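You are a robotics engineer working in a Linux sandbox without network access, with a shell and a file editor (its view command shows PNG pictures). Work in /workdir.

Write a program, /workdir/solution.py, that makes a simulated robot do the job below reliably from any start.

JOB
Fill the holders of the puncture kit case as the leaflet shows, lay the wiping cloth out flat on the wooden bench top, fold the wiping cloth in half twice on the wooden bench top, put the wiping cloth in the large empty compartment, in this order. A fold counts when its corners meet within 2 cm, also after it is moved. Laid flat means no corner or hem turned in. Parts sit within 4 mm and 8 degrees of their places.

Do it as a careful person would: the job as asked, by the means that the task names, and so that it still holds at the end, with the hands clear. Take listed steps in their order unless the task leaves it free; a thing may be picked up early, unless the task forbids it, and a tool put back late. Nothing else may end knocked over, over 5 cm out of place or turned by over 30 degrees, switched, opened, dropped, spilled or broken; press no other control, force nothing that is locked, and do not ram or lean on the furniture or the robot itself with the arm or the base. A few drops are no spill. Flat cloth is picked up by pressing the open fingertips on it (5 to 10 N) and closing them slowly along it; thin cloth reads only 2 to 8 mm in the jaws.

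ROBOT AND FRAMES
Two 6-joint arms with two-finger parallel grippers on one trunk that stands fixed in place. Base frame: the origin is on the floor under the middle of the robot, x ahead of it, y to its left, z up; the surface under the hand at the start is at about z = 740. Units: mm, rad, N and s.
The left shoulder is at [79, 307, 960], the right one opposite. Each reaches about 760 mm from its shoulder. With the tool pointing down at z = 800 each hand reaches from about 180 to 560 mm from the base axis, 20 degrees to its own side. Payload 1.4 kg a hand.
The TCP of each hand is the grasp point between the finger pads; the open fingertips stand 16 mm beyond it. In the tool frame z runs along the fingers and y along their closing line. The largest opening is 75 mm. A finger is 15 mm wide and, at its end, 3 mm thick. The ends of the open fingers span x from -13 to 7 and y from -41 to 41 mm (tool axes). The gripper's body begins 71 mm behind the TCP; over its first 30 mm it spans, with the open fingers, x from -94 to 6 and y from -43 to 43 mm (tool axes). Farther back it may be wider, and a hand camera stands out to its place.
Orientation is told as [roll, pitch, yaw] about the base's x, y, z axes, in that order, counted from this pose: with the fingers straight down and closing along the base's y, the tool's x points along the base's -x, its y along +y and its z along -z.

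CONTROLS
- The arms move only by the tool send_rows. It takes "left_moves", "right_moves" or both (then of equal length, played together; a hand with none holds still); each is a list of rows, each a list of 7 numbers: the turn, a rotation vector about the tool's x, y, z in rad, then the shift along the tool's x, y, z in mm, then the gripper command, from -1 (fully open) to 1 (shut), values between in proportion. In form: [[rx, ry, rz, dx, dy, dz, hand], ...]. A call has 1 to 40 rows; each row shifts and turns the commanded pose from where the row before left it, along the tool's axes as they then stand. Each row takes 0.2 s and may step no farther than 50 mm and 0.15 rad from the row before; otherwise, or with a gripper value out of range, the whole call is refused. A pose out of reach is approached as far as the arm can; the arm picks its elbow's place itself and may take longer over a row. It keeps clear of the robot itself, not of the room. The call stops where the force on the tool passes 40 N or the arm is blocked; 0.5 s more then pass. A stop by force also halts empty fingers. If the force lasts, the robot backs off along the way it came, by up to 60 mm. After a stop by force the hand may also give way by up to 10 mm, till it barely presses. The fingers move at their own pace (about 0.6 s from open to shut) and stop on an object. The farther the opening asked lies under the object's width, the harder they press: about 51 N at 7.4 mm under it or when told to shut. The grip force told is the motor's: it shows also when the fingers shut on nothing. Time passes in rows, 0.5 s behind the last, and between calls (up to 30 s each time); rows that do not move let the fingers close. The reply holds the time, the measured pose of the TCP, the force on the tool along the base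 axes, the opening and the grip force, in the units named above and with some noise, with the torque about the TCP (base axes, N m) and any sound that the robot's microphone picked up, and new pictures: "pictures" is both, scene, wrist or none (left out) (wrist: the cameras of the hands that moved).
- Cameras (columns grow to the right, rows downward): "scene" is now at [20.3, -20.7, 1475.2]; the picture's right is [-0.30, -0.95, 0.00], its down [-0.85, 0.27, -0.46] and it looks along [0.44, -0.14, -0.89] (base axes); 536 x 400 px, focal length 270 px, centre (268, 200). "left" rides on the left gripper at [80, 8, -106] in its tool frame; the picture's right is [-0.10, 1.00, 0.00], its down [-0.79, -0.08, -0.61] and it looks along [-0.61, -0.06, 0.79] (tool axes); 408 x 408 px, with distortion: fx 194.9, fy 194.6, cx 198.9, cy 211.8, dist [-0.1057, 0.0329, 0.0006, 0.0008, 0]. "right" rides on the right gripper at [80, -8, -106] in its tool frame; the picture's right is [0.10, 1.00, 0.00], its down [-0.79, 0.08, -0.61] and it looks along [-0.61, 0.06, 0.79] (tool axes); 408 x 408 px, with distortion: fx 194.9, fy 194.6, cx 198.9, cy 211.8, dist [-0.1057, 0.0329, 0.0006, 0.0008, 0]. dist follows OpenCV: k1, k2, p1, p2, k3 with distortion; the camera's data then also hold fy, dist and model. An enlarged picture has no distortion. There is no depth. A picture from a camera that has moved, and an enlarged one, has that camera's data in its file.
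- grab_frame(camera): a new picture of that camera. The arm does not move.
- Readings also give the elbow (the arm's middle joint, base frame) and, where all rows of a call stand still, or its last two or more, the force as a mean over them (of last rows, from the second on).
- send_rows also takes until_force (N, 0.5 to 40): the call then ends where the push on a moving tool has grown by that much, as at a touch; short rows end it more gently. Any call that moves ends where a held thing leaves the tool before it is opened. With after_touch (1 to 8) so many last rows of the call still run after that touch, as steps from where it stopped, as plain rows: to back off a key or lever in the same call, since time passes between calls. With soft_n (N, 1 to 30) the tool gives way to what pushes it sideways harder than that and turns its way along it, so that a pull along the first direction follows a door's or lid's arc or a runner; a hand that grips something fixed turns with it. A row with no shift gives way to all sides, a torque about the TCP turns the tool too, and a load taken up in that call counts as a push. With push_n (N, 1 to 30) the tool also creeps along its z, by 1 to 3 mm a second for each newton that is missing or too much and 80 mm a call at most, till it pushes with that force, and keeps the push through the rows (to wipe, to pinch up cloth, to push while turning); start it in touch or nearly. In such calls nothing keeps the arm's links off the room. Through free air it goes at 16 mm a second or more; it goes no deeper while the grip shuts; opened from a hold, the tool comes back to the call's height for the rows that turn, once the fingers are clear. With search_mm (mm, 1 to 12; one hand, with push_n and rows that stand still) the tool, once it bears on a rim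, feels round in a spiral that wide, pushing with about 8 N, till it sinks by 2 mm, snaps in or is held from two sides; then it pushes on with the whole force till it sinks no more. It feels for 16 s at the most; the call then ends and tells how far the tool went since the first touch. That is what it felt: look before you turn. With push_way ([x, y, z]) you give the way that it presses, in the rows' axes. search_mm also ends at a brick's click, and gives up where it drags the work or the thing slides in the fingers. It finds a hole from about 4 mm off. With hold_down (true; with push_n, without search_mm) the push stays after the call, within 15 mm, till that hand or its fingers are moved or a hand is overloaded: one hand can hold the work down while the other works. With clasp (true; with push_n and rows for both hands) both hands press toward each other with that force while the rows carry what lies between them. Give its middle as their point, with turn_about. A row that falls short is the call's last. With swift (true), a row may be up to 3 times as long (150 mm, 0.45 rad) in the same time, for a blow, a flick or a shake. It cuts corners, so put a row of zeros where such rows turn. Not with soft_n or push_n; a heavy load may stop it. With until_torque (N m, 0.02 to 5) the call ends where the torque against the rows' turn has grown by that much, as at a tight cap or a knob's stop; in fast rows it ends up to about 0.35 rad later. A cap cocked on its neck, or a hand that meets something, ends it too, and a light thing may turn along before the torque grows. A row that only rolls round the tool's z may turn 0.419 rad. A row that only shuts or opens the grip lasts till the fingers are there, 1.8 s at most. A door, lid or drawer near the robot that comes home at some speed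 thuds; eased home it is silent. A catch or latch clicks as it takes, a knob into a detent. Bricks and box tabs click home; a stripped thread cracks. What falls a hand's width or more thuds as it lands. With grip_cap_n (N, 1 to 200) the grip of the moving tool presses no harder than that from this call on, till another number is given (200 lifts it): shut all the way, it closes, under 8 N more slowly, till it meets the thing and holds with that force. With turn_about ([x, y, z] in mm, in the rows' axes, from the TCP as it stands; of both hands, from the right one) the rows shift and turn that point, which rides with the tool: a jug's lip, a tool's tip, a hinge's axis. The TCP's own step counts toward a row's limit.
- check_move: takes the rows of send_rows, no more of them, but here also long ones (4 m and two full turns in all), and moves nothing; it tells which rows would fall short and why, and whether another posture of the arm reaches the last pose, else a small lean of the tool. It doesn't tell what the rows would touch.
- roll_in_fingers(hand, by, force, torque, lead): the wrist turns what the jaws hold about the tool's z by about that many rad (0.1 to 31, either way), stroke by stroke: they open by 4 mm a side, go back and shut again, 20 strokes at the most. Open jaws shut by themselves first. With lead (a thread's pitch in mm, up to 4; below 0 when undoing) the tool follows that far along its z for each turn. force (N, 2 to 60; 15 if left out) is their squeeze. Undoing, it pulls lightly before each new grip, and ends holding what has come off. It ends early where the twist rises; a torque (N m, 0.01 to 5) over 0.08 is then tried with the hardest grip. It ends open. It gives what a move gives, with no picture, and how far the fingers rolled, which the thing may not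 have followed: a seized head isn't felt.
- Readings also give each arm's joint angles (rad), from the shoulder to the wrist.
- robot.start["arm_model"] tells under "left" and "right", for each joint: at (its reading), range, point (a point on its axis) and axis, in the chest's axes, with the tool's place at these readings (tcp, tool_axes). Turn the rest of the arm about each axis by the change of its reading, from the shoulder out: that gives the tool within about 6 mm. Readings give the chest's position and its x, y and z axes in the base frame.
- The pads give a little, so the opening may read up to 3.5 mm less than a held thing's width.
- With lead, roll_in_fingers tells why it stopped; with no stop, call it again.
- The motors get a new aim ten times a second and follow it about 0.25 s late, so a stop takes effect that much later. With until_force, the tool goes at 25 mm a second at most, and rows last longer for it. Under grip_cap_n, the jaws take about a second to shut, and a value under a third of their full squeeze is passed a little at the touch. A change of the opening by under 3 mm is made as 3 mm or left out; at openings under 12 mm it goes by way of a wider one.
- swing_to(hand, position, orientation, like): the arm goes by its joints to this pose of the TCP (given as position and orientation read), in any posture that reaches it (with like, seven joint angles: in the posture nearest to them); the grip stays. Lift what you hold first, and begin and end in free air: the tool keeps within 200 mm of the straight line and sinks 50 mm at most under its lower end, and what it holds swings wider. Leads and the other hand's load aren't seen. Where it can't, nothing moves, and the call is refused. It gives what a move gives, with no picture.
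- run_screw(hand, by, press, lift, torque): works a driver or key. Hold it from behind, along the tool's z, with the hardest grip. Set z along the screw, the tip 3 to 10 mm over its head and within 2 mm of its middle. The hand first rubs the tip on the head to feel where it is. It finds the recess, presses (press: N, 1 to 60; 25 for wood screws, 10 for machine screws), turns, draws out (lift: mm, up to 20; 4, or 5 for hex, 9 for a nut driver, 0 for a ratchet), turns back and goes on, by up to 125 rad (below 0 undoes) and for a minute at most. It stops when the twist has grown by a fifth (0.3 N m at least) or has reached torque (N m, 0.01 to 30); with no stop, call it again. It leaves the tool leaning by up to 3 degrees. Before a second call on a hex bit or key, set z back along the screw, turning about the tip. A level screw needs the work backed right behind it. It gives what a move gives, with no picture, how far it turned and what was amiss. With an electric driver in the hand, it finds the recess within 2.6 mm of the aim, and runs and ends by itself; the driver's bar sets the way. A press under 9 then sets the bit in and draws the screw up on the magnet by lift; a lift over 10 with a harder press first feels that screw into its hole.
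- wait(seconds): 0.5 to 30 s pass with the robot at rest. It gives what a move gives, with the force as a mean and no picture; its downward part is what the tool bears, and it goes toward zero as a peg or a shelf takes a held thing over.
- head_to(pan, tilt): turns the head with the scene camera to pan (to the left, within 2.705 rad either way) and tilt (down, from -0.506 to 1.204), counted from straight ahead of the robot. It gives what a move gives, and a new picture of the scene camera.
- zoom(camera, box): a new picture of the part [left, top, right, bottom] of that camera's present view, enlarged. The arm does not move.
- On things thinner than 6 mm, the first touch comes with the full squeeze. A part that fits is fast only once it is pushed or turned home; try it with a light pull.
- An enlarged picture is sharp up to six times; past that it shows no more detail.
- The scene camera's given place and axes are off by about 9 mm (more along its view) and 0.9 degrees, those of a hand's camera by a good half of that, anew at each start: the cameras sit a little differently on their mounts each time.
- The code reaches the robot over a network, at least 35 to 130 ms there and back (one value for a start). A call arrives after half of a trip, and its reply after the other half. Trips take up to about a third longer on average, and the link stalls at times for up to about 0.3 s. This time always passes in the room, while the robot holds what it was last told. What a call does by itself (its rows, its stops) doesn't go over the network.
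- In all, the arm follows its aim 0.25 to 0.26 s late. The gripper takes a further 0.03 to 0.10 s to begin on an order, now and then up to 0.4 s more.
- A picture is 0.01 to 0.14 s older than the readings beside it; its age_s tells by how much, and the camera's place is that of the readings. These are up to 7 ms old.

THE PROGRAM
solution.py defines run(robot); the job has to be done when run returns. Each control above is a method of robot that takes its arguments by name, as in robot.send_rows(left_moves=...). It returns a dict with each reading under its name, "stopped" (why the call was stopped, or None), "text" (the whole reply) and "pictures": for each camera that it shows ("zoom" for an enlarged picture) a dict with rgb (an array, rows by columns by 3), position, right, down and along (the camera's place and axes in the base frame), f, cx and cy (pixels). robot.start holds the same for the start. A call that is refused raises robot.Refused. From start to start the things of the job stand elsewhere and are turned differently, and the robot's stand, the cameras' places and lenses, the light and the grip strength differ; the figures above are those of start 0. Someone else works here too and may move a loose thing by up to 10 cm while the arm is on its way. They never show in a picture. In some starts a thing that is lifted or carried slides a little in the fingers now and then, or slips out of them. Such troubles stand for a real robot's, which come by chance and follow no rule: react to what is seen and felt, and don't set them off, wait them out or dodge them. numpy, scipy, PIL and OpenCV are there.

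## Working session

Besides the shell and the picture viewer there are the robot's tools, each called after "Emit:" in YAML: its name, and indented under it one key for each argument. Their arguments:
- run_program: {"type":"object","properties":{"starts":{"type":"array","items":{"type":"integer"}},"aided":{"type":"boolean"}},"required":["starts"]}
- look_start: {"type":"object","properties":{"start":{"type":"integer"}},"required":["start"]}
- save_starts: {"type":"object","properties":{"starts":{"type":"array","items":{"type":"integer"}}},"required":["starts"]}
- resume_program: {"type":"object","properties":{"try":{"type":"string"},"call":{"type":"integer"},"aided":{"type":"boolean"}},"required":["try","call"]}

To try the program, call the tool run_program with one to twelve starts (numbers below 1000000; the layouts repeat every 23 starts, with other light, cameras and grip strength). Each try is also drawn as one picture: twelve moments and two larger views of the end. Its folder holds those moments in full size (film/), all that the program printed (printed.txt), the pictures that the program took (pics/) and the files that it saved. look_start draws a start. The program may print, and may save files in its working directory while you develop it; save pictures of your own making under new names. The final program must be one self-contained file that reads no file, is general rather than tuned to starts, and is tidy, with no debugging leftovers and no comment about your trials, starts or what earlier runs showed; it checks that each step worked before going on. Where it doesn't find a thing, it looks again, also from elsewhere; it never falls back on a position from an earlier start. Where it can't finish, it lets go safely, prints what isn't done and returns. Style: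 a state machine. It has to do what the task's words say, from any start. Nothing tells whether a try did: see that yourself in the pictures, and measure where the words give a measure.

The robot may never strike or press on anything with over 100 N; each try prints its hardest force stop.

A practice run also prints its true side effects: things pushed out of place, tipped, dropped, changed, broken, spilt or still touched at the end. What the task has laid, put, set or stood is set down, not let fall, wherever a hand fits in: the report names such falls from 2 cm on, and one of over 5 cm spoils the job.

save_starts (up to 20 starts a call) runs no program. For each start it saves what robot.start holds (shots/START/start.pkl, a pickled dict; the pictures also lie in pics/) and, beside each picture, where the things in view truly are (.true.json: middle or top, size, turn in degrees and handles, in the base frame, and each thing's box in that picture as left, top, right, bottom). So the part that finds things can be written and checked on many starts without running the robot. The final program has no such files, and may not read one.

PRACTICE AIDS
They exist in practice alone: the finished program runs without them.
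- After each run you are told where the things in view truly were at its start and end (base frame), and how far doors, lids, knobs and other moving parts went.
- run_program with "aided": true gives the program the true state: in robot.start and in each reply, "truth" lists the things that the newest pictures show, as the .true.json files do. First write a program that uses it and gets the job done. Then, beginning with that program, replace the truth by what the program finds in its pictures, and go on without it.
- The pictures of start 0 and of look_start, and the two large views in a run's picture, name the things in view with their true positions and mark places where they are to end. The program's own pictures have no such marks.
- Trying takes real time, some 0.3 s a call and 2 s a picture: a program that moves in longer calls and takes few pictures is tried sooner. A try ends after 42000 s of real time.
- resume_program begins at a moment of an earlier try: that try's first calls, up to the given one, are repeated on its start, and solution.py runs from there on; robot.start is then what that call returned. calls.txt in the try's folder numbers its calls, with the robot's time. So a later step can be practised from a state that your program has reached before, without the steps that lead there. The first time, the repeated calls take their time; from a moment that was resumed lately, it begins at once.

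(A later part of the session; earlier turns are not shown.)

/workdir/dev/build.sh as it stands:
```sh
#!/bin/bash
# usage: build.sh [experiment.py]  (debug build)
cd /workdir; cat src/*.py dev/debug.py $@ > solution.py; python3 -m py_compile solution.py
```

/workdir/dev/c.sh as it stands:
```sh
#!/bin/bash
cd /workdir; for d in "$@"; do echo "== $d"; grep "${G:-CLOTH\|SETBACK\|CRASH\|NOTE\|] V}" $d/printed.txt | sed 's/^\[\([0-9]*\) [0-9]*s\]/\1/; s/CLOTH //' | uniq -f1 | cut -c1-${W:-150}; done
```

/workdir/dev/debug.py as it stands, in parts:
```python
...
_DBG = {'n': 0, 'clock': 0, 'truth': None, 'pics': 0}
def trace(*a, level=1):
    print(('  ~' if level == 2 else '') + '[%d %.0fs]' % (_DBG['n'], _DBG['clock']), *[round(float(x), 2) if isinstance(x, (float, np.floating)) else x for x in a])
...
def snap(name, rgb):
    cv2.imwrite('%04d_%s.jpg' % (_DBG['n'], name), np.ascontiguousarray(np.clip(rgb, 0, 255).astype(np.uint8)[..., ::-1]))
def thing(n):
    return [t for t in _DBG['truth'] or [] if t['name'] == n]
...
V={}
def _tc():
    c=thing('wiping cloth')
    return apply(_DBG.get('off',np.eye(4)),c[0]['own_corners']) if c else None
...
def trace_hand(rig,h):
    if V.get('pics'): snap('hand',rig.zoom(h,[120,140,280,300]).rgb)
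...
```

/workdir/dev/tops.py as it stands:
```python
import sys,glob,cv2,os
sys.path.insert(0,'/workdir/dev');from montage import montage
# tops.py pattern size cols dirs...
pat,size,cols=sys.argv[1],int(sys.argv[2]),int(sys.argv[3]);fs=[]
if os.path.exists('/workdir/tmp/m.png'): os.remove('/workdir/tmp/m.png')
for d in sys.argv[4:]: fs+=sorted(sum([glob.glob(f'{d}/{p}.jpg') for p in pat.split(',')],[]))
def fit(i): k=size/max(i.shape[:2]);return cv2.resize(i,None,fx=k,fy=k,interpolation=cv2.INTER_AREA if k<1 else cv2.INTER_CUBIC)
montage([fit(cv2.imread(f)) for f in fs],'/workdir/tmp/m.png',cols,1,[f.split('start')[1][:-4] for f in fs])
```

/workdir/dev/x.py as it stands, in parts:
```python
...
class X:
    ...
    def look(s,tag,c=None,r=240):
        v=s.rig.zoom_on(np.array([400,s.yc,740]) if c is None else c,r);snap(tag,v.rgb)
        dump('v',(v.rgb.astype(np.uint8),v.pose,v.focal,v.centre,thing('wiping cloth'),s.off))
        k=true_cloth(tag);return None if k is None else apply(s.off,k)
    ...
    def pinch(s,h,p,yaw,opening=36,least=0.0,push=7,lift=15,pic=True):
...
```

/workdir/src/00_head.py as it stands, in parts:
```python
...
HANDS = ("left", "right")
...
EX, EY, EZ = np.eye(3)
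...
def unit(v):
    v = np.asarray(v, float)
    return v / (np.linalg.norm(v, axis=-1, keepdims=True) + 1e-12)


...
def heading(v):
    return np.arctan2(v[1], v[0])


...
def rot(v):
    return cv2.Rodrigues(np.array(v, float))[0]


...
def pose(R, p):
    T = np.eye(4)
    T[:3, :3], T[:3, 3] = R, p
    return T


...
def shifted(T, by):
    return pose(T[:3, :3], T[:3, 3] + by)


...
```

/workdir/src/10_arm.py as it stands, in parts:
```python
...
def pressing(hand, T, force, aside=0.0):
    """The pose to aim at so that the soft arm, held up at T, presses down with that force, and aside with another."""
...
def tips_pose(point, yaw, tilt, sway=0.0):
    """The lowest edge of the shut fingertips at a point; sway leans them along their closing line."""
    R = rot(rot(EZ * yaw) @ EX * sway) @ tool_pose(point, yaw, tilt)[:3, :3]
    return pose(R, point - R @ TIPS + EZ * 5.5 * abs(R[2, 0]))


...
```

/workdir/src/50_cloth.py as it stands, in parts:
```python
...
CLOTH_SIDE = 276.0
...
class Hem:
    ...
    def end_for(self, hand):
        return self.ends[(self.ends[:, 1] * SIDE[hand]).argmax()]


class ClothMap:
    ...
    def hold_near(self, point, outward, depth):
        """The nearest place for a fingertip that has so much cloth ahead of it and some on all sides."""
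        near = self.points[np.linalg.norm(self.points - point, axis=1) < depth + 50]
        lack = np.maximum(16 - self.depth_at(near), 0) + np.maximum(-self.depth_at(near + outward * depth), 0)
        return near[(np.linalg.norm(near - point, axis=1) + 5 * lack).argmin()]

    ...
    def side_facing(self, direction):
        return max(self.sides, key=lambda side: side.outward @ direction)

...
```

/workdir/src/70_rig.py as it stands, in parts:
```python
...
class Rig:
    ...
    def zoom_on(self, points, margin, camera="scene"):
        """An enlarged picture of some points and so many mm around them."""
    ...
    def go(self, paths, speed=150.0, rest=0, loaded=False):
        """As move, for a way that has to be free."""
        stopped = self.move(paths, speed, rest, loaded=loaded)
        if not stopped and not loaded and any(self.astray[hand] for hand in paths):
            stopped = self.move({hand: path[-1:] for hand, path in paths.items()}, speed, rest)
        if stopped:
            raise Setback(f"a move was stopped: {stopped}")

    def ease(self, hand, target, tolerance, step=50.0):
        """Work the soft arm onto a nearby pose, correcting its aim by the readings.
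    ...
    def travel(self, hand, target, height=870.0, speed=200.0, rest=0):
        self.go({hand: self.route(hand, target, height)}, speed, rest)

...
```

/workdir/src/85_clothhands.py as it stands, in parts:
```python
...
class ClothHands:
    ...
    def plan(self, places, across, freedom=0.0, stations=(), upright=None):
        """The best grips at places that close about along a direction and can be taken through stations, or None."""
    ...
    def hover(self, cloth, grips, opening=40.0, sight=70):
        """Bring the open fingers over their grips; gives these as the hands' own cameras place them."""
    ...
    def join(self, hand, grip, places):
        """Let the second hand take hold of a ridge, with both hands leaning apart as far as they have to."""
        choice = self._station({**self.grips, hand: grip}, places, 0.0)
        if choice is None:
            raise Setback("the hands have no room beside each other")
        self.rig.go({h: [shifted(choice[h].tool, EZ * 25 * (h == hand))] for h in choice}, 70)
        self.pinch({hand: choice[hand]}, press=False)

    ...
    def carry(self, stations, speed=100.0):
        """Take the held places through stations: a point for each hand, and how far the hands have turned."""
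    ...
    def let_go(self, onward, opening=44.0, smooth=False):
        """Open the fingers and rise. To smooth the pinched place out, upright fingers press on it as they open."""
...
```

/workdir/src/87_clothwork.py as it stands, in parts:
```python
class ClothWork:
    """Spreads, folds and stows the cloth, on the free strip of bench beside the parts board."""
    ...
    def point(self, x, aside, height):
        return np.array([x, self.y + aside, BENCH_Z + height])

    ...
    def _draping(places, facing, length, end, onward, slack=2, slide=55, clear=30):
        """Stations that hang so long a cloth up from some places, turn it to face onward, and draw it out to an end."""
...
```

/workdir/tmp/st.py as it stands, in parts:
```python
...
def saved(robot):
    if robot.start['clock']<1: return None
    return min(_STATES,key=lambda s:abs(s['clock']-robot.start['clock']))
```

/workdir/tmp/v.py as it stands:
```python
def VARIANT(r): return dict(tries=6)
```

```bash
cd /workdir && G='CLOTH\|SETBACK\|pinch\|CRASH\|NOTE\|hems' dev/c.sh runs/057* | cut -c1-200; python3 dev/tops.py '*top' 200 9 runs/057*
```

```text
== runs/057_start0
52 25 u 14.9 0.31 top 61 
52 hems []
60 pinch left -0.67 0.4 0.0
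60 SETBACK the fingers did not get hold of the cloth
67 27 u 14.3 0.34 top 60 
67 hems []
76 pinch left -0.71 0.4 2.2
85 37 u 12.7 0.50 top 41 
85 hems [(2.0, 0.7)]
94 pinch right -0.49 0.0 2.2
103 38 u 10.9 0.53 top 34 
103 hems [(1.1, 0.7), (1.8, -1.0), (1.9, -1.0)]
117 pinch left -1.49 0.4 1.8
117 pinch right -1.59 0.0 2.5
129 52 u 7.0 0.70 top 30 
129 hems [(2.5, -1.0), (2.4, -1.0)]
143 pinch left -1.47 0.08 2.2
143 pinch right -1.47 0.0 2.5
155 41 u 10.3 0.56 top 26 
155 hems [(2.7, 0.9), (2.2, -1.0)]
166 pinch left -1.61 0.08 2.5
166 pinch right -1.61 0.0 3.6
== runs/057_start1
52 25 u 14.7 0.32 top 67 
52 hems []
60 pinch left -0.89 0.08 2.1
69 50 u 10.5 0.67 top 33 
69 hems [(1.8, 0.8), (2.8, 0.8), (1.2, -0.9)]
79 NOTE send_rows stopped in row 7 (right hand): the held thing left the tool; the commanded pose is now the measured one
81 pinch left -1.17 0.08 2.1
81 pinch right -1.17 0.0 2.3
93 73 u 2.1 0.96 top 14 501 44 2|503 -225 1|235 -235 4|226 29 2
93 hems [(0.8, 1.0), (1.3, -1.0)]
105 pinch left -1.53 0.0 2.1
105 pinch right -1.53 0.0 2.1
117 75 u 1.6 1.00 top 9 563 41 1|565 -218 1|304 -244 5|292 32 1
117 hems [(1.6, 1.0), (0.3, -1.0)]
128 pinch left -1.53 0.08 2.1
128 pinch right 1.62 0.08 2.1
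140 72 u 2.4 0.96 top 18 503 50 1|496 -213 1|238 -229 4|227 37 2
140 hems [(1.3, 1.0), (1.4, -1.0)]
151 pinch left -1.54 0.0 2.1
151 pinch right -1.54 0.0 2.7
163 75 u 1.6 1.00 top 9 564 39 1|561 -221 1|300 -240 5|293 35 1
163 hems [(1.6, 1.0), (0.3, -1.0)]
175 pinch left -1.54 0.08 2.1
175 pinch right 1.6 0.08 2.1
== runs/057_start11
52 23 u 15.4 0.28 top 55 
52 hems []
61 pinch left -0.33 0.08 4.6
70 34 u 12.3 0.43 top 43 
70 hems [(2.9, -1.0)]
76 SETBACK the cloth is not where it was seen
81 34 u 12.3 0.43 top 43 
81 hems [(2.9, -1.0)]
86 SETBACK the cloth is not where it was seen
91 34 u 12.2 0.43 top 43 
91 hems []
99 pinch right -0.83 0.0 2.3
108 30 u 13.3 0.40 top 36 
108 hems [(2.6, -1.0)]
118 NOTE send_rows stopped in row 7 (left hand): the held thing left the tool; the commanded pose is now the measured one
120 pinch left -1.31 0.08 2.3
120 pinch right -1.31 -0.08 2.7
132 45 u 9.7 0.62 top 28 
132 hems [(2.6, -1.0)]
143 pinch left -1.55 0.08 2.7
143 pinch right 1.59 0.16 3.0
150 NOTE send_rows {'left hand out of reach, approached as far as the arm can': 'row 1 (row 1: the arm would meet the other arm; short by 5.0 mm and 0
== runs/057_start13
52 26 u 14.6 0.32 top 54 
52 hems []
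60 pinch left -0.26 0.48 2.3
69 43 u 9.4 0.58 top 36 
69 hems [(2.4, 0.7), (1.5, -1.0)]
80 pinch left -1.52 0.08 0.0
80 pinch right -1.52 -0.08 2.7
80 SETBACK the fingers did not get hold of the cloth
88 46 u 9.2 0.63 top 35 
88 hems [(0.7, -1.0)]
103 pinch left -1.41 0.08 2.3
103 pinch right -1.41 0.0 2.3
115 69 u 2.2 0.92 top 23 501 0 2|493 -272 1|239 -275 1|227 -9 1
115 hems [(0.5, 1.0), (1.4, -1.0)]
126 NOTE send_rows stopped in row 7 (left hand): the held thing left the tool; the commanded pose is now the measured one
128 pinch left -1.59 0.24 1.9
128 pinch right 1.55 0.0 2.3
140 71 u 1.5 0.93 top 28 559 -2 1|568 -262 1|296 -271 1|297 5 1
140 hems [(1.2, 1.0), (0.3, -1.0)]
155 pinch left -1.57 0.08 2.3
155 pinch right 1.57 0.08 2.3
167 74 u 0.6 0.98 top 7 500 8 1|500 -268 1|229 -271 1|227 1 2
170 74 u 0.5 0.98 top 7 500 8 1|500 -268 1|229 -271 1|227 1 2
182 pinch left -1.57 0.0 2.3
182 pinch right -1.57 -0.08 2.7
194 38 u 11.0 0.51 top 17 212 -97 1|470 -193 12|472 -212 16|217 -107 4
205 pinch left -1.91 0.8 2.7
214 pinch right 1.23 0.36 3.8
226 21 u 16.0 0.27 top 27 297 -111 5|302 -129 1|305 -142 5|306 -123 10
226 gap 32 [[-14, 9, 0], [3, 0, -4], [15, -6, 0], [-4, -3, 5]]
235 pinch right 1.29 0.0 1.9
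241 NOTE send_rows {'right hand out of reach, approached as far as the arm can': 'row 23 (row 23: joint 4 at its end (1 is at the shoulder); short by 
CRASH Setback('a move was stopped: right hand out of reach, approached as far as the arm can: row 23 (row 23: joint 4 at its end (1 is at the shoulder
== runs/057_start2
52 21 u 15.9 0.27 top 57 
52 hems []
60 pinch left -1.11 0.0 2.6
69 49 u 9.9 0.65 top 30 
69 hems [(1.3, -0.7), (1.6, 0.9)]
81 NOTE send_rows stopped in row 7 (left hand): the held thing left the tool; the commanded pose is now the measured one
83 pinch left -0.84 0.08 2.0
83 pinch right -0.84 -0.08 2.1
95 72 u 1.3 0.95 top 14 505 52 3|508 -218 1|243 -225 10|230 29 1
95 hems [(0.9, 1.0), (0.9, -1.0)]
106 pinch left -1.52 0.08 2.0
106 pinch right 1.62 0.0 2.1
118 74 u 0.9 0.99 top 12 557 46 1|578 -226 1|304 -241 9|294 31 1
132 pinch left -1.51 0.0 2.0
132 pinch right -1.51 0.0 2.0
144 38 u 11.0 0.51 top 15 230 -71 1|494 -152 5|494 -162 9|233 -80 3
147 NOTE send_rows {'left hand out of reach, approached as far as the arm can': 'row 3 (row 3: the arm would meet the other arm; short by 5.0 mm and 0
CRASH Setback('a move was stopped: left hand out of reach, approached as far as the arm can: row 3 (row 3: the arm would meet the other arm; short by 
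== runs/057_start3
52 23 u 15.3 0.31 top 52 
52 hems []
64 pinch left -0.67 0.0 2.6
73 45 u 8.8 0.60 top 44 
73 hems [(1.6, -0.9)]
84 pinch left -1.25 0.08 1.9
84 pinch right 1.89 0.08 2.2
91 NOTE send_rows {'right hand out of reach, approached as far as the arm can': 'row 1 (row 1: the arm would meet the other arm; short by 6.0 mm and 0
96 72 u 1.6 0.96 top 14 501 124 3|484 -146 3|221 -140 1|226 128 2
96 hems [(0.3, 1.0), (1.0, -1.0)]
107 NOTE send_rows stopped in row 7 (left hand): the held thing left the tool; the commanded pose is now the measured one
109 pinch left -1.62 0.08 2.2
109 pinch right 1.52 0.08 1.9
110 NOTE send_rows {'left hand out of reach, approached as far as the arm can': 'row 23 (row 23: the arm would meet the other arm; short by 11.0 mm an
110 SETBACK a move was stopped: left hand out of reach, approached as far as the arm can: row 23 (row 23: the arm would meet the other arm; short by 1
118 18 u 16.8 0.25 top 42 
118 hems [(2.4, 1.0), (2.7, 1.0), (2.3, -1.0), (2.8, -1.0), (2.6, -1.0)]
128 NOTE send_rows stopped in row 5 (right hand): the held thing left the tool; the commanded pose is now the measured one
130 pinch left 1.2 -0.16 2.9
130 pinch right 1.3 -0.08 3.8
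142 51 u 7.1 0.69 top 29 
142 hems [(0.4, 1.0), (1.3, -1.0)]
153 pinch left -1.78 0.08 1.9
153 pinch right 1.37 0.08 2.2
154 NOTE send_rows {'left hand out of reach, approached as far as the arm can': 'row 21 (row 21: the arm would meet the other arm; short by 12.0 mm an
154 SETBACK a move was stopped: left hand out of reach, approached as far as the arm can: row 21 (row 21: the arm would meet the other arm; short by 1
162 22 u 15.7 0.30 top 34 
162 hems [(1.4, 1.0), (2.3, -1.0)]
170 NOTE send_rows {'right hand out of reach, approached as far as the arm can': 'row 1 (row 1: the arm would meet the other arm; short by 6.0 mm and 
173 NOTE send_rows {'left hand out of reach, approached as far as the arm can': 'row 2 (row 2: the arm would meet the other arm; short by 7.0 mm and 0
173 pinch left -1.6 0.08 3.6
173 pinch right 1.54 0.08 3.6
== runs/057_start4
52 25 u 14.9 0.32 top 49 
52 hems []
60 pinch left -0.65 0.0 1.7
68 40 u 10.6 0.53 top 29 
68 hems [(2.2, 0.7), (1.0, -1.0)]
79 pinch left -1.59 0.0 7.0
79 pinch right 1.55 0.08 2.3
91 61 u 5.2 0.80 top 23 
91 hems [(1.8, 1.0), (2.2, 0.9), (0.6, -1.0)]
103 pinch left -1.56 0.08 4.3
103 pinch right 1.58 0.08 2.0
115 62 u 3.9 0.82 top 24 
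115 hems [(0.9, 0.9), (0.4, -1.0)]
126 pinch left -1.4 0.08 2.3
126 pinch right 1.75 0.08 2.6
138 64 u 4.2 0.85 top 27 
138 hems [(1.9, 1.0), (1.9, 1.0), (1.2, -1.0)]
149 pinch left -1.42 0.08 2.3
149 pinch right 1.72 0.08 2.6
161 60 u 5.5 0.79 top 28 
161 hems [(1.8, 1.0), (2.0, 1.0), (1.6, -1.0)]
173 pinch left -1.76 0.08 2.9
173 pinch right 1.38 0.08 2.0
== runs/057_start7
52 24 u 14.9 0.33 top 42 
52 hems []
62 pinch left -0.78 0.08 2.2
70 58 u 7.3 0.76 top 26 
70 hems [(1.2, 0.7), (0.6, -0.9)]
82 pinch left -1.2 0.08 2.2
82 pinch right -1.2 0.0 2.2
94 70 u 2.3 0.92 top 21 502 32 2|492 -238 1|231 -239 2|228 26 1
94 hems [(0.4, 1.0), (1.4, -1.0)]
108 pinch left -1.61 0.24 2.8
108 pinch right 1.53 0.0 2.8
120 75 u 1.7 0.99 top 13 554 42 1|565 -215 1|308 -252 3|288 24 1
120 hems [(1.6, 1.0), (0.4, -1.0)]
131 pinch left -1.5 0.0 2.8
131 pinch right 1.64 0.08 2.8
143 71 u 3.2 0.95 top 23 502 46 2|494 -216 1|233 -232 1|229 30 1
143 hems [(1.7, 1.0), (1.9, -1.0)]
159 pinch left -1.6 0.16 2.8
159 pinch right 1.54 0.0 2.8
171 73 u 1.8 0.96 top 25 561 33 1|562 -217 1|300 -243 1|294 33 1
171 hems [(2.3, 1.0), (0.2, -1.0)]
182 pinch left -1.56 0.0 2.8
182 pinch right 1.59 0.08 2.2
```

View /workdir/tmp/m.png

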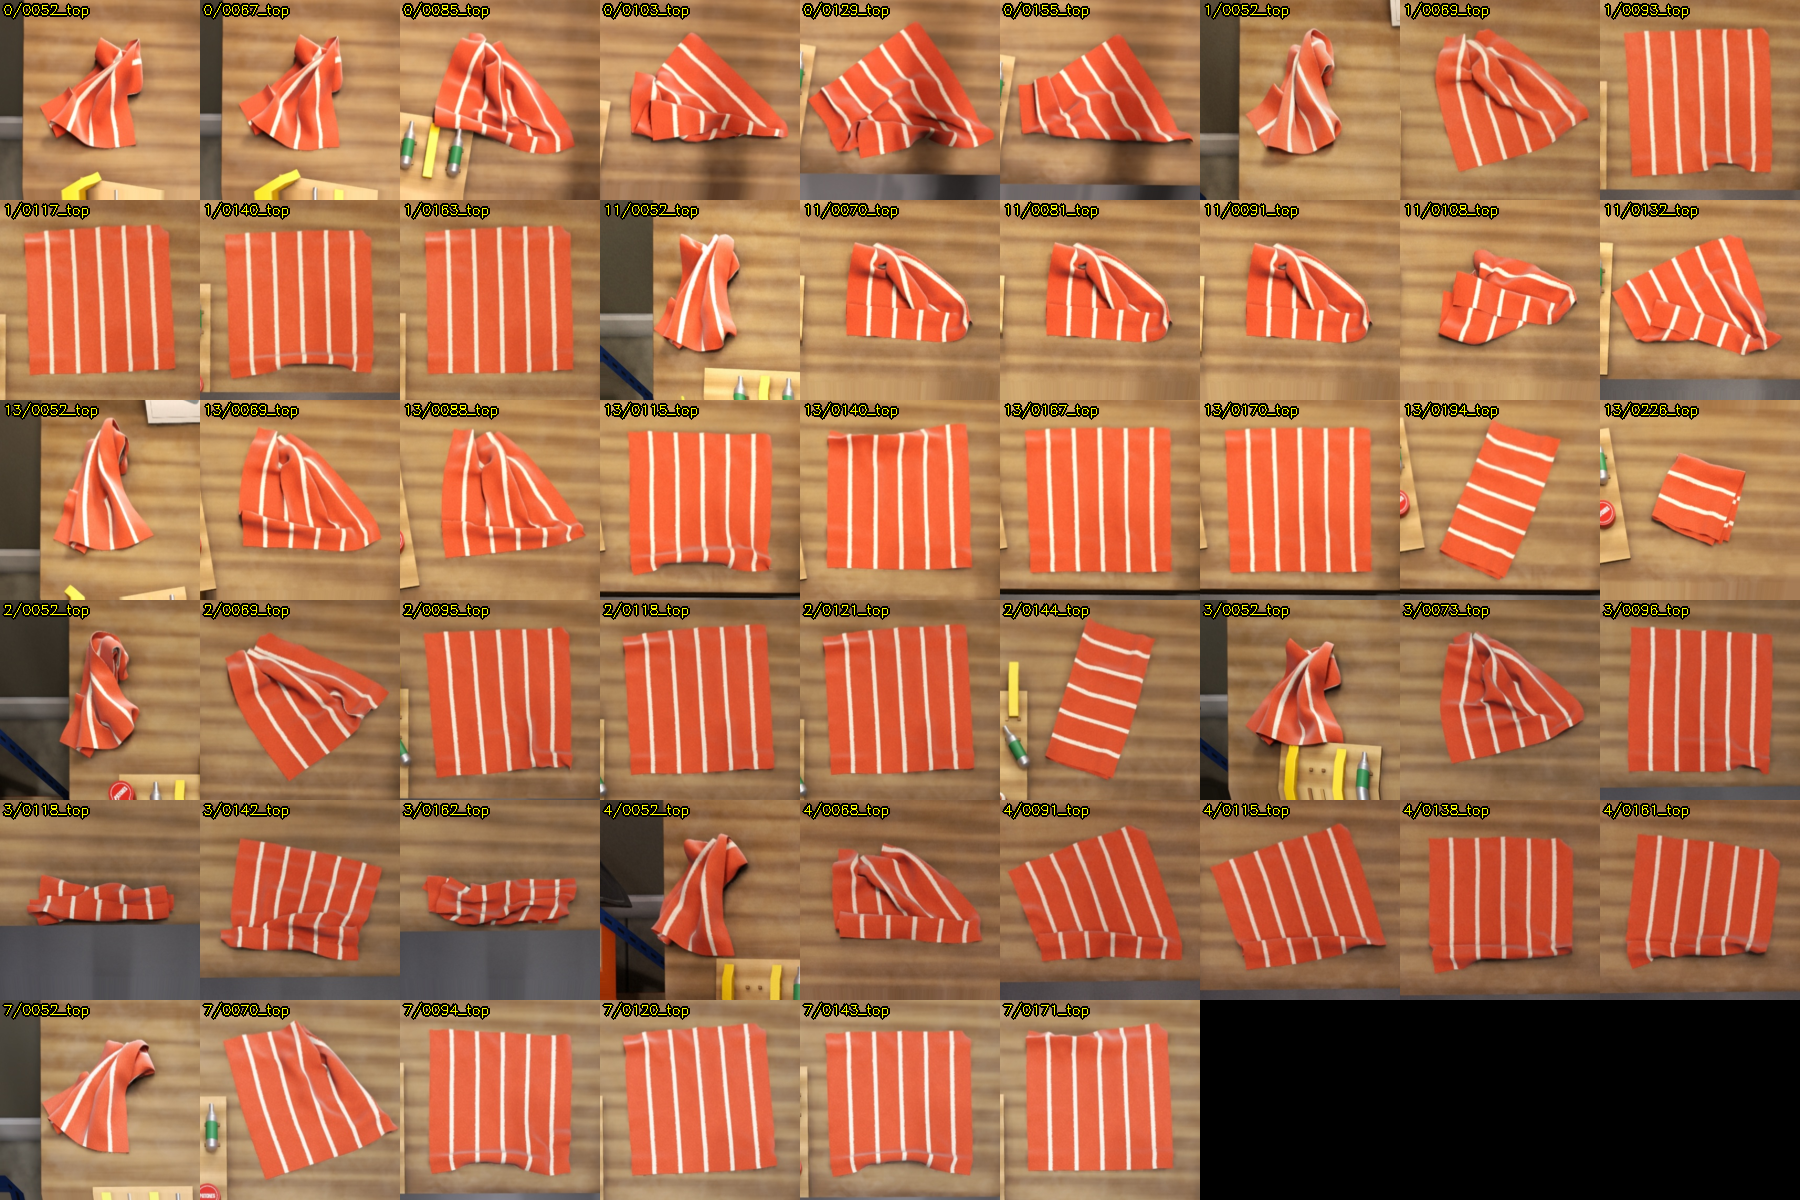

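```bash
cd /workdir && ls runs/057_start1/pics | tr '\n' ' ' | cut -c1-1500; echo; cat dev/debug.py | head -90
```

```text
000_left.json 000_left.png 000_right.json 000_right.png 000_scene.json 000_scene.png 001_scene.json 001_scene.png 002_left.json 002_left.png 003_right.json 003_right.png 006_scene.json 006_scene.png 007_scene.json 007_scene.png 008_zoom.json 008_zoom.png 009_zoom.json 009_zoom.png 011_left.json 011_left.png 014_left.json 014_left.png 016_left.json 016_left.png 018_left.json 018_left.png 021_left.json 021_left.png 023_left.json 023_left.png 025_left.json 025_left.png 029_right.json 029_right.png 032_right.json 032_right.png 034_right.json 034_right.png 036_right.json 036_right.png 039_right.json 039_right.png 041_right.json 041_right.png 043_right.json 043_right.png 046_scene.json 046_scene.png 048_right.json 048_right.png 056_right.json 056_right.png 059_scene.json 059_scene.png 060_scene.json 060_scene.png 061_zoom.json 061_zoom.png 064_left.json 064_left.png 080_scene.json 080_scene.png 081_scene.json 081_scene.png 082_zoom.json 082_zoom.png 087_left.json 087_left.png 088_right.json 088_right.png 101_right.json 101_right.png 110_scene.json 110_scene.png 111_scene.json 111_scene.png 112_zoom.json 112_zoom.png 118_left.json 118_left.png 119_right.json 119_right.png 130_right.json 130_right.png 139_scene.json 139_scene.png 140_scene.json 140_scene.png 141_zoom.json 141_zoom.png 145_left.json 145_left.png 146_right.json 146_right.png 157_right.json 157_right.png 165_scene.json 165_scene.png 166_scene.json 166_scene.png 167_zoom.json 167_zoom.png 171_left.json 171_left.png 172_r


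import pickle, time, json
np.set_printoptions(precision=2, suppress=True, linewidth=200, legacy='1.25')
_T0 = time.time()
_DBG = {'n': 0, 'clock': 0, 'truth': None, 'pics': 0}
def trace(*a, level=1):
    print(('  ~' if level == 2 else '') + '[%d %.0fs]' % (_DBG['n'], _DBG['clock']), *[round(float(x), 2) if isinstance(x, (float, np.floating)) else x for x in a])
def dump(name, obj):
    pickle.dump(obj, open('%04d_%s.pkl' % (_DBG['n'], name), 'wb'))
def snap(name, rgb):
    cv2.imwrite('%04d_%s.jpg' % (_DBG['n'], name), np.ascontiguousarray(np.clip(rgb, 0, 255).astype(np.uint8)[..., ::-1]))
def thing(n):
    return [t for t in _DBG['truth'] or [] if t['name'] == n]
def true_cloth(tag=''):
    c = thing('wiping cloth')
    if c:
        trace('TRUE cloth', tag, np.array(c[0]['own_corners']).astype(int).tolist(), c[0]['lies_open'], c[0]['top_z'], {k: v for k, v in c[0].items() if k not in ('name', 'centre', 'corners', 'own_corners', 'lies_open', 'top_z')} or '')
        return np.array(c[0]['own_corners'])
class Spy:
    def __init__(s, robot):
        s._r = robot; s.start = robot.start; s.Refused = robot.Refused; _DBG['truth'] = robot.start.get('truth')
    def __getattr__(s, k):
        f = getattr(s._r, k)
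        def g(**a):
            r = f(**a); _DBG['n'] += 1; _DBG['clock'] = r.get('clock', _DBG['clock'])
            if r.get('truth'):
                new = {t['name'] for t in r['truth']}
                _DBG['truth'] = r['truth'] + [t for t in _DBG['truth'] or [] if t['name'] not in new]
            odd = {q: str(v)[:200] for q, v in r.items() if not (q.startswith(('left_', 'right_', 'chest', 'head pan')) or 'joints allow' in q or 'so far' in q or q in ('text', 'clock', 'truth', 'pictures', 'arm_model') or v is None)}
            if odd and k not in ('check_move', 'zoom', 'grab_frame', 'head_to'): trace('NOTE', k, odd.get('stopped', odd))
            return r
        return g
V={}
def _tc():
    c=thing('wiping cloth')
    return apply(_DBG.get('off',np.eye(4)),c[0]['own_corners']) if c else None
def true_near(p):
    k=_tc()
    return '' if k is None else (k-p)[np.linalg.norm(k-p,axis=1).argmin()].astype(int)
def trace_cloth(m):
    k=_tc();c=thing('wiping cloth')
    trace('CLOTH',m.area//1000,'u',round(m.unevenness,1),'' if k is None else '%.2f top %d '%(c[0]['lies_open'],c[0]['top_z']-740)+('|'.join('%d %d %d'%tuple(p) for p in k-[0,0,740]) if m.area>66000 or V.get('fold') else ''))
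    if V.get('fold') and k is not None and m.area<30000:
        u=unit(k[0]+k[1]+k[2]+k[3]-4*m.points.mean(0));s=max(m.sides,key=lambda s:s.outward@rot(EZ*0.785)@u)
        trace('CLOTH gap',round(np.linalg.norm(k[:,None]-k,axis=2).max()),np.round((k-k.mean(0))@np.array([s.outward,-s.along,EZ]).T).astype(int).tolist())
    snap('top',m.rgb[::-1,::-1][110:-110,110:-110])
    v=m.view;dump('v',(v.rgb.astype(np.uint8),v.pose,v.focal,v.centre,c,_DBG.get('off')))
def trace_map(m,p):
    im=m.rgb.copy();q=(p-m.grid[0,0]).astype(int);cv2.circle(im,(int(q[1]),int(q[0])),3,(0,255,0),1);snap('map',im[::-1,::-1])
def trace_hand(rig,h):
    if V.get('pics'): snap('hand',rig.zoom(h,[120,140,280,300]).rgb)
def trace_hang(rig):
    if _tc() is None: return
    rig.robot.grab_frame(camera='right')
    if V.get('pics'):
        for h in HANDS:
            if rig.jaws[h]==0: snap('hand',rig.zoom(h,[100,40,300,240]).rgb)
    trace('HELD',[(h,rig.width(h),true_near(apply(rig.at(h),TIPS)).tolist()) for h in HANDS if rig.jaws[h]==0])
def trace_fit(tag,v,kind,T):
    dump(tag,(v.rgb.astype(np.uint8),v.pose,v.focal,v.centre,v.clear>0,kind.name,T))
def trace_case(v,T):
    dump('case',(v.rgb.astype(np.uint8),v.pose,v.focal,v.centre,v.clear>0,T))
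def true_part(kind,k):
    c=thing('puncture kit case')
    if not c: return ''
    C=pose(rot(EZ*np.radians(c[0]['yaw']+90)),[*c[0]['centre'][:2],740])
    return min([(np.round(apply(inverse(C),t['centre'])-kind.seats[k][:3,3],0).astype(int).tolist(),t['tilt'],int(t['yaw']-c[0]['yaw'])) for t in thing(kind.name)],key=lambda a:np.linalg.norm(a[0]),default='')
def trace_seat(f,tag,case,target):
    if not V.get('seat'): return
    rig,h=f.rig,f.grasp.hand;k,n=f.holder;T=rig.at(h)@f.grasp.hold;keep=f.part.pose;f.part.pose=T
    v=rig.zoom_on(apply(T,k.corners),45,h);C=f._see_case(v,case);f.part.pose=keep
    s=k.seats[n][:3,3];trace('PH',k.name[-3:],tag,'read',np.round(apply(inverse(case),T[:3,3])-s,1),'cam',np.round(apply(inverse(C),T[:3,3])-s,1),'true',true_part(k,n)[:2])
```

```bash
cd /workdir && cat > dev/mont.py <<'E'
import sys,cv2,numpy as np,glob
# mont.py size cols crop files...
size,cols=int(sys.argv[1]),int(sys.argv[2]);crop=eval(sys.argv[3]);ims=[]
for f in sys.argv[4:]:
    im=cv2.imread(f)
    if crop: im=im[crop[1]:crop[3],crop[0]:crop[2]]
    im=cv2.resize(im,(size,size),interpolation=cv2.INTER_CUBIC)
    t=f.split('start')[-1].replace('/pics','')[:-4]
    cv2.putText(im,t,(3,14),0,0.45,(0,0,0),3);cv2.putText(im,t,(3,14),0,0.45,(0,255,255),1);ims.append(im)
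while len(ims)%cols: ims.append(0*ims[0])
cv2.imwrite('tmp/m.png',np.vstack([np.hstack(ims[i:i+cols]) for i in range(0,len(ims),cols)]))
E
python3 dev/mont.py 400 4 '(80,40,320,280)' runs/057_start1/pics/{118_left,119_right,171_left,172_right}.png $(ls runs/057_start7/pics/*_left.png | tail -4 | sed -n '1p;3p' | while read f; do n=$(basename $f | cut -c1-3); echo $f runs/057_start7/pics/$(printf %03d $((10#$n+1)))_right.png; done)
```

```text
(no output)
```

View /workdir/tmp/m.png

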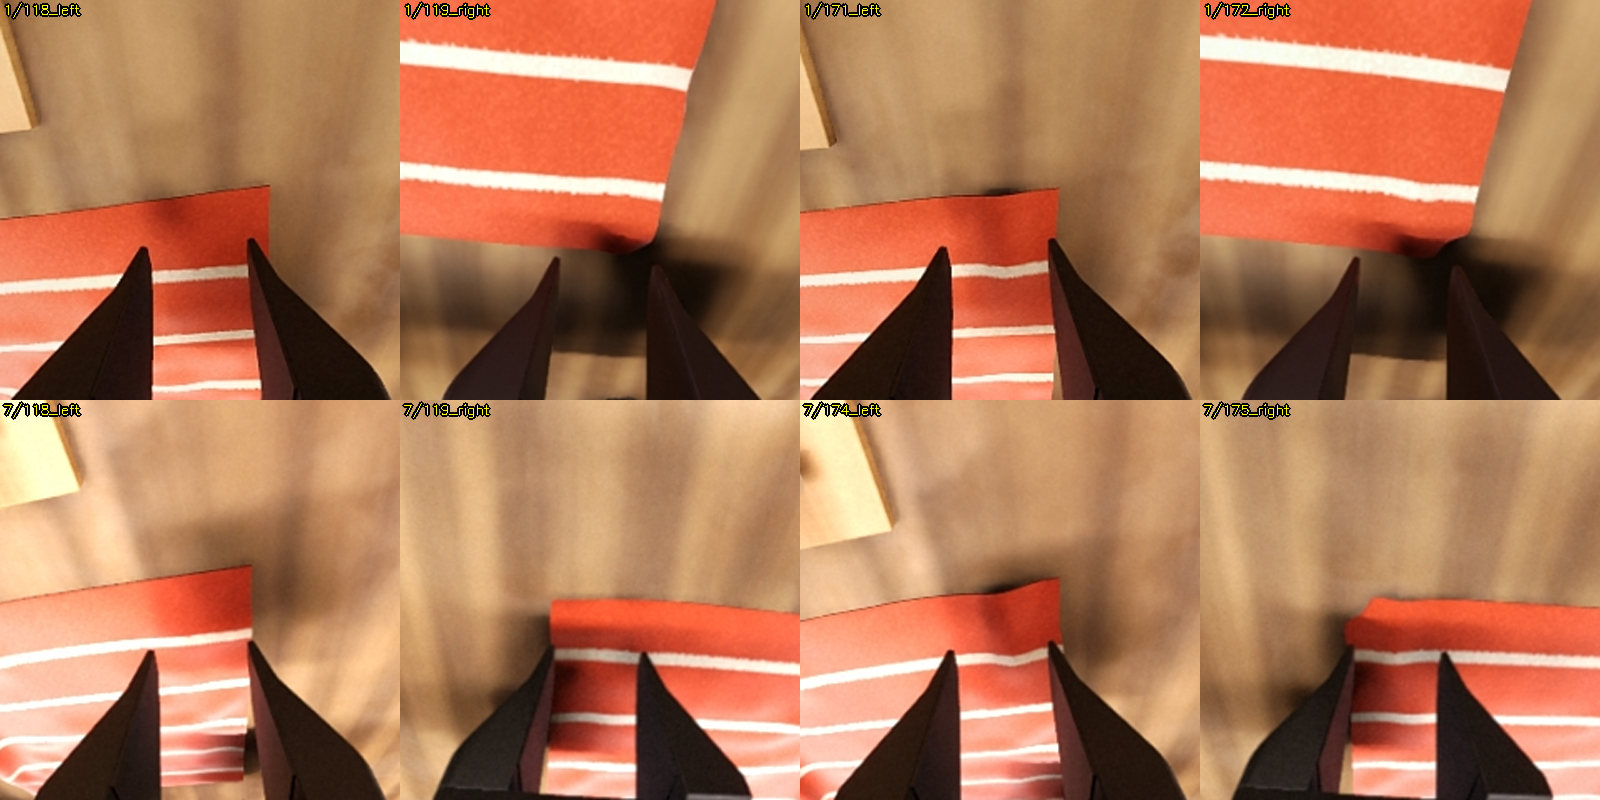

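```bash
cd /workdir && ls runs/057_start1/*s0.pkl runs/057_start7/*s0.pkl runs/057_start4/*s0.pkl | tr '\n' ' '; cat dev/x.py dev/embed.py; grep -n "def tips_pose" -A14 src/10_arm.py; grep -n "def pressing" -A14 src/*.py; grep -n "^TIPS\|^CAMERA\|^PARKED\|^ARM_BASE" src/*.py
```

```text
runs/057_start1/0048_s0.pkl runs/057_start1/0065_s0.pkl runs/057_start1/0088_s0.pkl runs/057_start1/0112_s0.pkl runs/057_start1/0135_s0.pkl runs/057_start1/0158_s0.pkl runs/057_start4/0048_s0.pkl runs/057_start4/0064_s0.pkl runs/057_start4/0086_s0.pkl runs/057_start4/0110_s0.pkl runs/057_start4/0133_s0.pkl runs/057_start4/0156_s0.pkl runs/057_start7/0048_s0.pkl runs/057_start7/0066_s0.pkl runs/057_start7/0089_s0.pkl runs/057_start7/0115_s0.pkl runs/057_start7/0138_s0.pkl runs/057_start7/0166_s0.pkl # experiment helpers (aided)
class X:
    def __init__(s,robot,state=None):
        s.robot=Spy(robot)
        if state: s.robot.start=s.robot.wait(seconds=0.5)
        s.rig=Rig(s.robot);s.b=Bench(s.rig);s.cal=s.rig.calibration
        if state:
            s.cal.__dict__.update(state['cal']);s.off=state['off'];s.yc=state['yc'];s.rig.jaws=state['jaws'];_DBG['n']+=state['n']
    def save(s,tag):
        dump(tag,dict(cal=s.cal.__dict__,off=s.off,yc=s.yc,jaws=s.rig.jaws,n=_DBG['n'],clock=_DBG['clock'],pos=s.rig.last['left_position']))
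    def setup(s):
        rig,b,cal=s.rig,s.b,s.cal
        rig.park(*HANDS);b.find_case()
        b.sight_case('scene',rig.zoom_on(apply(cal.case(),[-90,0,0]),110))
        for h in HANDS: b.calibrate(h);rig.park(h)
        C=cal.case();t=thing('puncture kit case')[0]
        s.off=C@inverse(pose(rot(EZ*np.radians(t['yaw']+90)),[*t['centre'][:2],740]))
        bd=thing('puncture parts board')[0]['centre']
        s.yc=min(0,bd[1]-110-180)
        h='right';sg=np.sign(C[1,1]);p=apply(C,[-22,-98*sg,23]);yaw=heading(C[:3,0]*sg)
        for tl in np.arange(0.0,0.8,0.05):
            T=tool_pose(p,yaw,tl)
            if min(rig.margin(h,shifted(T,EZ*30)),rig.margin(h,shifted(T,-EY*440)))>0.15: break
        rig.jaws[h]=14;rig.travel(h,shifted(T,EZ*30));rig.go({h:[T]},60);rig.set_jaws(h,0);trace('wall',rig.width(h))
        d=EY*(s.yc-380-C[1,3]-abs(C[1,0])*150)
        rig.go({h:[shifted(T,d)]},80,loaded=True);trace('wall',rig.width(h),rig.force(h));rig.set_jaws(h,14);rig.park(h)
        b.find_case();trace('slid',d,cal.case()[:3,3]-C[:3,3],np.degrees(heading(cal.case()[:3,0])-heading(C[:3,0])))
    def look(s,tag,c=None,r=240):
        v=s.rig.zoom_on(np.array([400,s.yc,740]) if c is None else c,r);snap(tag,v.rgb)
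        dump('v',(v.rgb.astype(np.uint8),v.pose,v.focal,v.centre,thing('wiping cloth'),s.off))
        k=true_cloth(tag);return None if k is None else apply(s.off,k)
    def lean(s,h,p,yaw,least=0.0,up=40):
        for tl in np.arange(least,1.1,0.05):
            T=tool_pose(p,yaw,tl)
            if min(s.rig.margin(h,T),s.rig.margin(h,shifted(T,EZ*up)))>0.04: break
        return shifted(T,p-apply(T,[1.5,0,16])+EZ*5.5*abs(np.sin(tl)))
    def pinch(s,h,p,yaw,opening=36,least=0.0,push=7,lift=15,pic=True):
        rig=s.rig;T=s.lean(h,np.array([p[0],p[1],741.]),yaw,least)
        rig.jaws[h]=opening;rig.travel(h,shifted(T,EZ*40),800);rig.go({h:[shifted(T,EZ*6)]},80)
        rows=rig.still(h,5)+[[0.]*6+[1-w/37.5] for w in np.linspace(opening,0,9)[1:]]
        rig.jaws[h]=0;st=rig.send({h:rows},push_n=push,push_way=[float(x) for x in -T[2,:3]])
        trace('pinch',h,st,rig.width(h),rig.at(h)[:3,3]-T[:3,3],rig.force(h))
        rig.go({h:[shifted(T,EZ*lift)]},60);trace(' lifted',rig.width(h))
        if pic: snap('hand',rig.zoom(h,[130,150,270,290]).rgb)
        return T
def run(robot):
    try: main(robot)
    except Exception as e:
        import traceback;print('CRASH',repr(e),[(f.name,f.lineno) for f in traceback.extract_tb(e.__traceback__)])
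    finally: print(' '*2500)
import sys,pickle,base64
S=[pickle.load(open(f,'rb')) for f in sys.argv[1:]]
print("import base64\n_STATES=pickle.loads(base64.b64decode(%r))"%base64.b64encode(pickle.dumps(S)))
print("def saved(robot):\n    if robot.start['clock']<1: return None\n    return min(_STATES,key=lambda s:abs(s['clock']-robot.start['clock']))")
113:def tips_pose(point, yaw, tilt, sway=0.0):
114-    """The lowest edge of the shut fingertips at a point; sway leans them along their closing line."""
115-    R = rot(rot(EZ * yaw) @ EX * sway) @ tool_pose(point, yaw, tilt)[:3, :3]
116-    return pose(R, point - R @ TIPS + EZ * 5.5 * abs(R[2, 0]))
117-
118-
119-def finger_solids(opening):
120-    return [(solid + EY * opening / 2) * [1, side, 1] for solid in FINGER for side in (-1, 1)]
121-
122-
123-def hand_clearance(T, opening, points):
124-    """About how far some points stay from a gripper and its camera, up to 30 mm."""
125-    local = apply(inverse(T), points)
126-    x, y, z = local.T
127-    half = np.maximum(opening / 2 + np.interp(z, (-68, -17, 16), (32, 10.5, 3.2)), 50 * (z < -62))
src/10_arm.py:94:def pressing(hand, T, force, aside=0.0):
src/10_arm.py-95-    """The pose to aim at so that the soft arm, held up at T, presses down with that force, and aside with another."""
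src/10_arm.py-96-    q = joints(hand, T)
src/10_arm.py-97-    frames = link_frames(hand, q)
src/10_arm.py-98-    torques = [f[:3, :3] @ axis @ np.cross(apply(T, TIPS) - f[:3, 3], aside - EZ * force)
src/10_arm.py-99-               for f, axis in zip(frames, JOINT_AXES)]
src/10_arm.py-100-    return link_frames(hand, q + torques / JOINT_STIFFNESS)[-1] @ inverse(frames[-1]) @ T
src/10_arm.py-101-
src/10_arm.py-102-
src/10_arm.py-103-def bearing(hand, point):
src/10_arm.py-104-    return heading(np.asarray(point)[:2] - ARM_BASE[hand][:2])
src/10_arm.py-105-
src/10_arm.py-106-
src/10_arm.py-107-def tool_pose(point, yaw, tilt=0.0, toward=None):
src/10_arm.py-108-    """Fingers down and turned by yaw, then tilted so that they point toward a heading."""
src/10_arm.py:6:ARM_BASE = {hand: np.array([60.0, 300.0 * side, 960.0]) for hand, side in SIDE.items()}
src/10_arm.py:15:CAMERA = np.array([80.0, 0.0, -106.0])
src/10_arm.py:17:TIPS = np.array([1.5, 0.0, 16.0])  # between the ends of the fingers
src/10_arm.py:133:PARKED = {hand: tool_pose([270, 320 * side, 1130], 0.1 * side, 0.6) for hand, side in SIDE.items()}
```

```bash
cd /workdir && cat > dev/e10.py <<'E'
def begin(robot):
    st=saved(robot)
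    x=X(robot,st);rig=x.rig
    V.update(VARIANT(robot));trace('V',V)
    _DBG['off']=x.off;rig.look('scene');t=thing('puncture parts board')[0]
    return x,rig,ClothWork(rig,x.off@pose(rot(EZ*np.radians(t['yaw']+90)),t['centre']))
def tc(rig,tag,cam='right'):
    rig.robot.grab_frame(camera=cam);trace('CLOTH',tag,'|'.join('%d %d %d'%tuple(p) for p in _tc()-[0,0,740]),thing('wiping cloth')[0]['top_z'])
E
cat > tmp/e.py <<'E'
def main(robot):
    x,rig,w=begin(robot);H=w.hands
    cloth=w.look();hem=cloth.side_facing(-EX)
    places={h:cloth.hold_near(hem.end_for(h),hem.outward,27) for h in HANDS}
    st=w._draping(places,-np.cross(unit(places['left']-places['right']),EZ),CLOTH_SIDE-42,w.point(272,0,0),-EX,2,60)
    H.pinch(H.hover(cloth,H.plan(places,hem.outward,0.3,st[2::5])))
    H.carry(st[:3]);rig.robot.wait(seconds=1);tc(rig,'hang')
    k=_tc();snap('hand',rig.zoom_on(k[1],50,'right').rgb);snap('hand',rig.zoom_on(k[1],50).rgb)
    H.carry(st[3:]);tc(rig,'laid');H.let_go(-EX,smooth=True)
    cloth=w.look();c=cloth.side_facing(EX).end_for('right');d=unit(EX-EY)
    T=tips_pose(c-d*4+EY*0,heading(d),0.1);rig.jaws['right']=0.
    rig.travel('right',shifted(T,EZ*30),800.);trace_hand(rig,'right');rig.go({'right':[shifted(T,EZ*5)]},60);rig.ease('right',shifted(T,EZ*5),1.5)
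    rig.go({'right':[pressing('right',T,5)]},50,rest=1,loaded=True);trace_hand(rig,'right')
    T2=shifted(T,-d*35)
    rig.go({'right':[pressing('right',T2,5)]},40,rest=1,loaded=True);trace_hand(rig,'right');tc(rig,'slid in')
    rig.go({'right':[pressing('right',T,5)]},40,rest=1,loaded=True);trace_hand(rig,'right');tc(rig,'slid out')
    rig.go({'right':[shifted(T,EZ*30)]},60);trace_hand(rig,'right');w.look()
E
python3 dev/embed.py runs/057_start1/0112_s0.pkl > tmp/st.py; echo "def VARIANT(r): return dict(pics=1)" > tmp/v.py; dev/build.sh dev/x.py tmp/st.py tmp/v.py dev/e10.py tmp/e.py
```

```text
(no output)
```

Emit:
resume_program:
  try: "057_start1"
  call: 112
  aided: true

```text
start 1: the program ran to its end; ended at 244 s after 57 calls; force stops 0; side effects: none; picture: runs/058_start1/film.png
truly, at the start (base frame, mm): puncture kit case middle [389.0, -122.0, 751.0], turned 118.0 degrees; tyre lever middle [337.0, 268.0, 755.0], turned -74.0 degrees; tyre lever middle [330.0, 153.0, 755.0], turned -90.0 degrees; gas cartridge middle [330.0, 197.0, 760.0], turned -90.0 degrees; gas cartridge middle [330.0, 107.0, 760.0], turned -90.0 degrees; patch tin middle [200.0, 114.0, 760.0], turned -90.0 degrees; spoke key middle [200.0, 184.0, 757.0], turned -90.0 degrees; glue bottle middle [225.0, 242.0, 775.0], turned -52.0 degrees; wiping cloth middle [610.0, 237.0, 761.0], its own corners [[646.0, 266.0, 741.0], [678.0, 196.0, 741.0], [530.0, 184.0, 741.0], [574.0, 355.0, 741.0]], 32% lying open; wooden bench top top [540.0, -250.0, 740.0], turned -90.0 degrees; large empty compartment top [304.0, -167.0, 744.0], turned 118.0 degrees; puncture parts board middle [270.0, 175.0, 746.0], turned -90.0 degrees
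truly, at the end (base frame, mm): puncture kit case middle [396.0, -542.0, 751.0], turned 119.0 degrees; tyre lever middle [337.0, 268.0, 755.0], turned -74.0 degrees; tyre lever middle [330.0, 153.0, 755.0], turned -90.0 degrees; gas cartridge middle [330.0, 197.0, 760.0], turned -90.0 degrees; gas cartridge middle [330.0, 107.0, 760.0], turned -90.0 degrees; patch tin middle [200.0, 114.0, 760.0], turned -90.0 degrees; spoke key middle [200.0, 184.0, 757.0], turned -90.0 degrees; glue bottle middle [225.0, 242.0, 775.0], turned -52.0 degrees; wiping cloth middle [358.0, -93.0, 742.0], its own corners [[494.0, 47.0, 741.0], [481.0, -214.0, 741.0], [220.0, -228.0, 743.0], [218.0, 38.0, 741.0]], 95% lying open; wooden bench top top [540.0, -250.0, 740.0], turned -90.0 degrees; large empty compartment top [312.0, -589.0, 744.0], turned 119.0 degrees; puncture parts board middle [270.0, 175.0, 746.0], turned -90.0 degrees
```

```bash
cd /workdir && G='CLOTH\|SETBACK\|pinch\|CRASH\|NOTE\|hems' dev/c.sh runs/058* | cut -c1-200; python3 dev/tops.py '*top,*hand' 240 7 runs/058*
```

```text
== runs/058_start1
122 75 u 1.6 1.00 top 9 563 41 1|565 -218 1|304 -244 5|292 32 1
135 pinch left -1.52 0.08 2.1
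135 pinch right 1.62 0.08 2.1
138 hang 574 40 38|568 -221 41|562 -230 248|563 28 250 1020.0
142 laid 513 41 1|496 -222 1|261 -231 1|266 37 1 764.0
152 71 u 2.8 0.95 top 19 504 43 1|491 -219 1|229 -230 3|228 35 1
160 slid in 504 43 1|477 -200 1|229 -230 3|228 35 1 759.0
163 slid out 504 43 1|486 -213 1|229 -230 3|228 35 1 759.0
169 71 u 2.8 0.95 top 19 504 43 1|490 -217 1|229 -230 3|228 35 1
```

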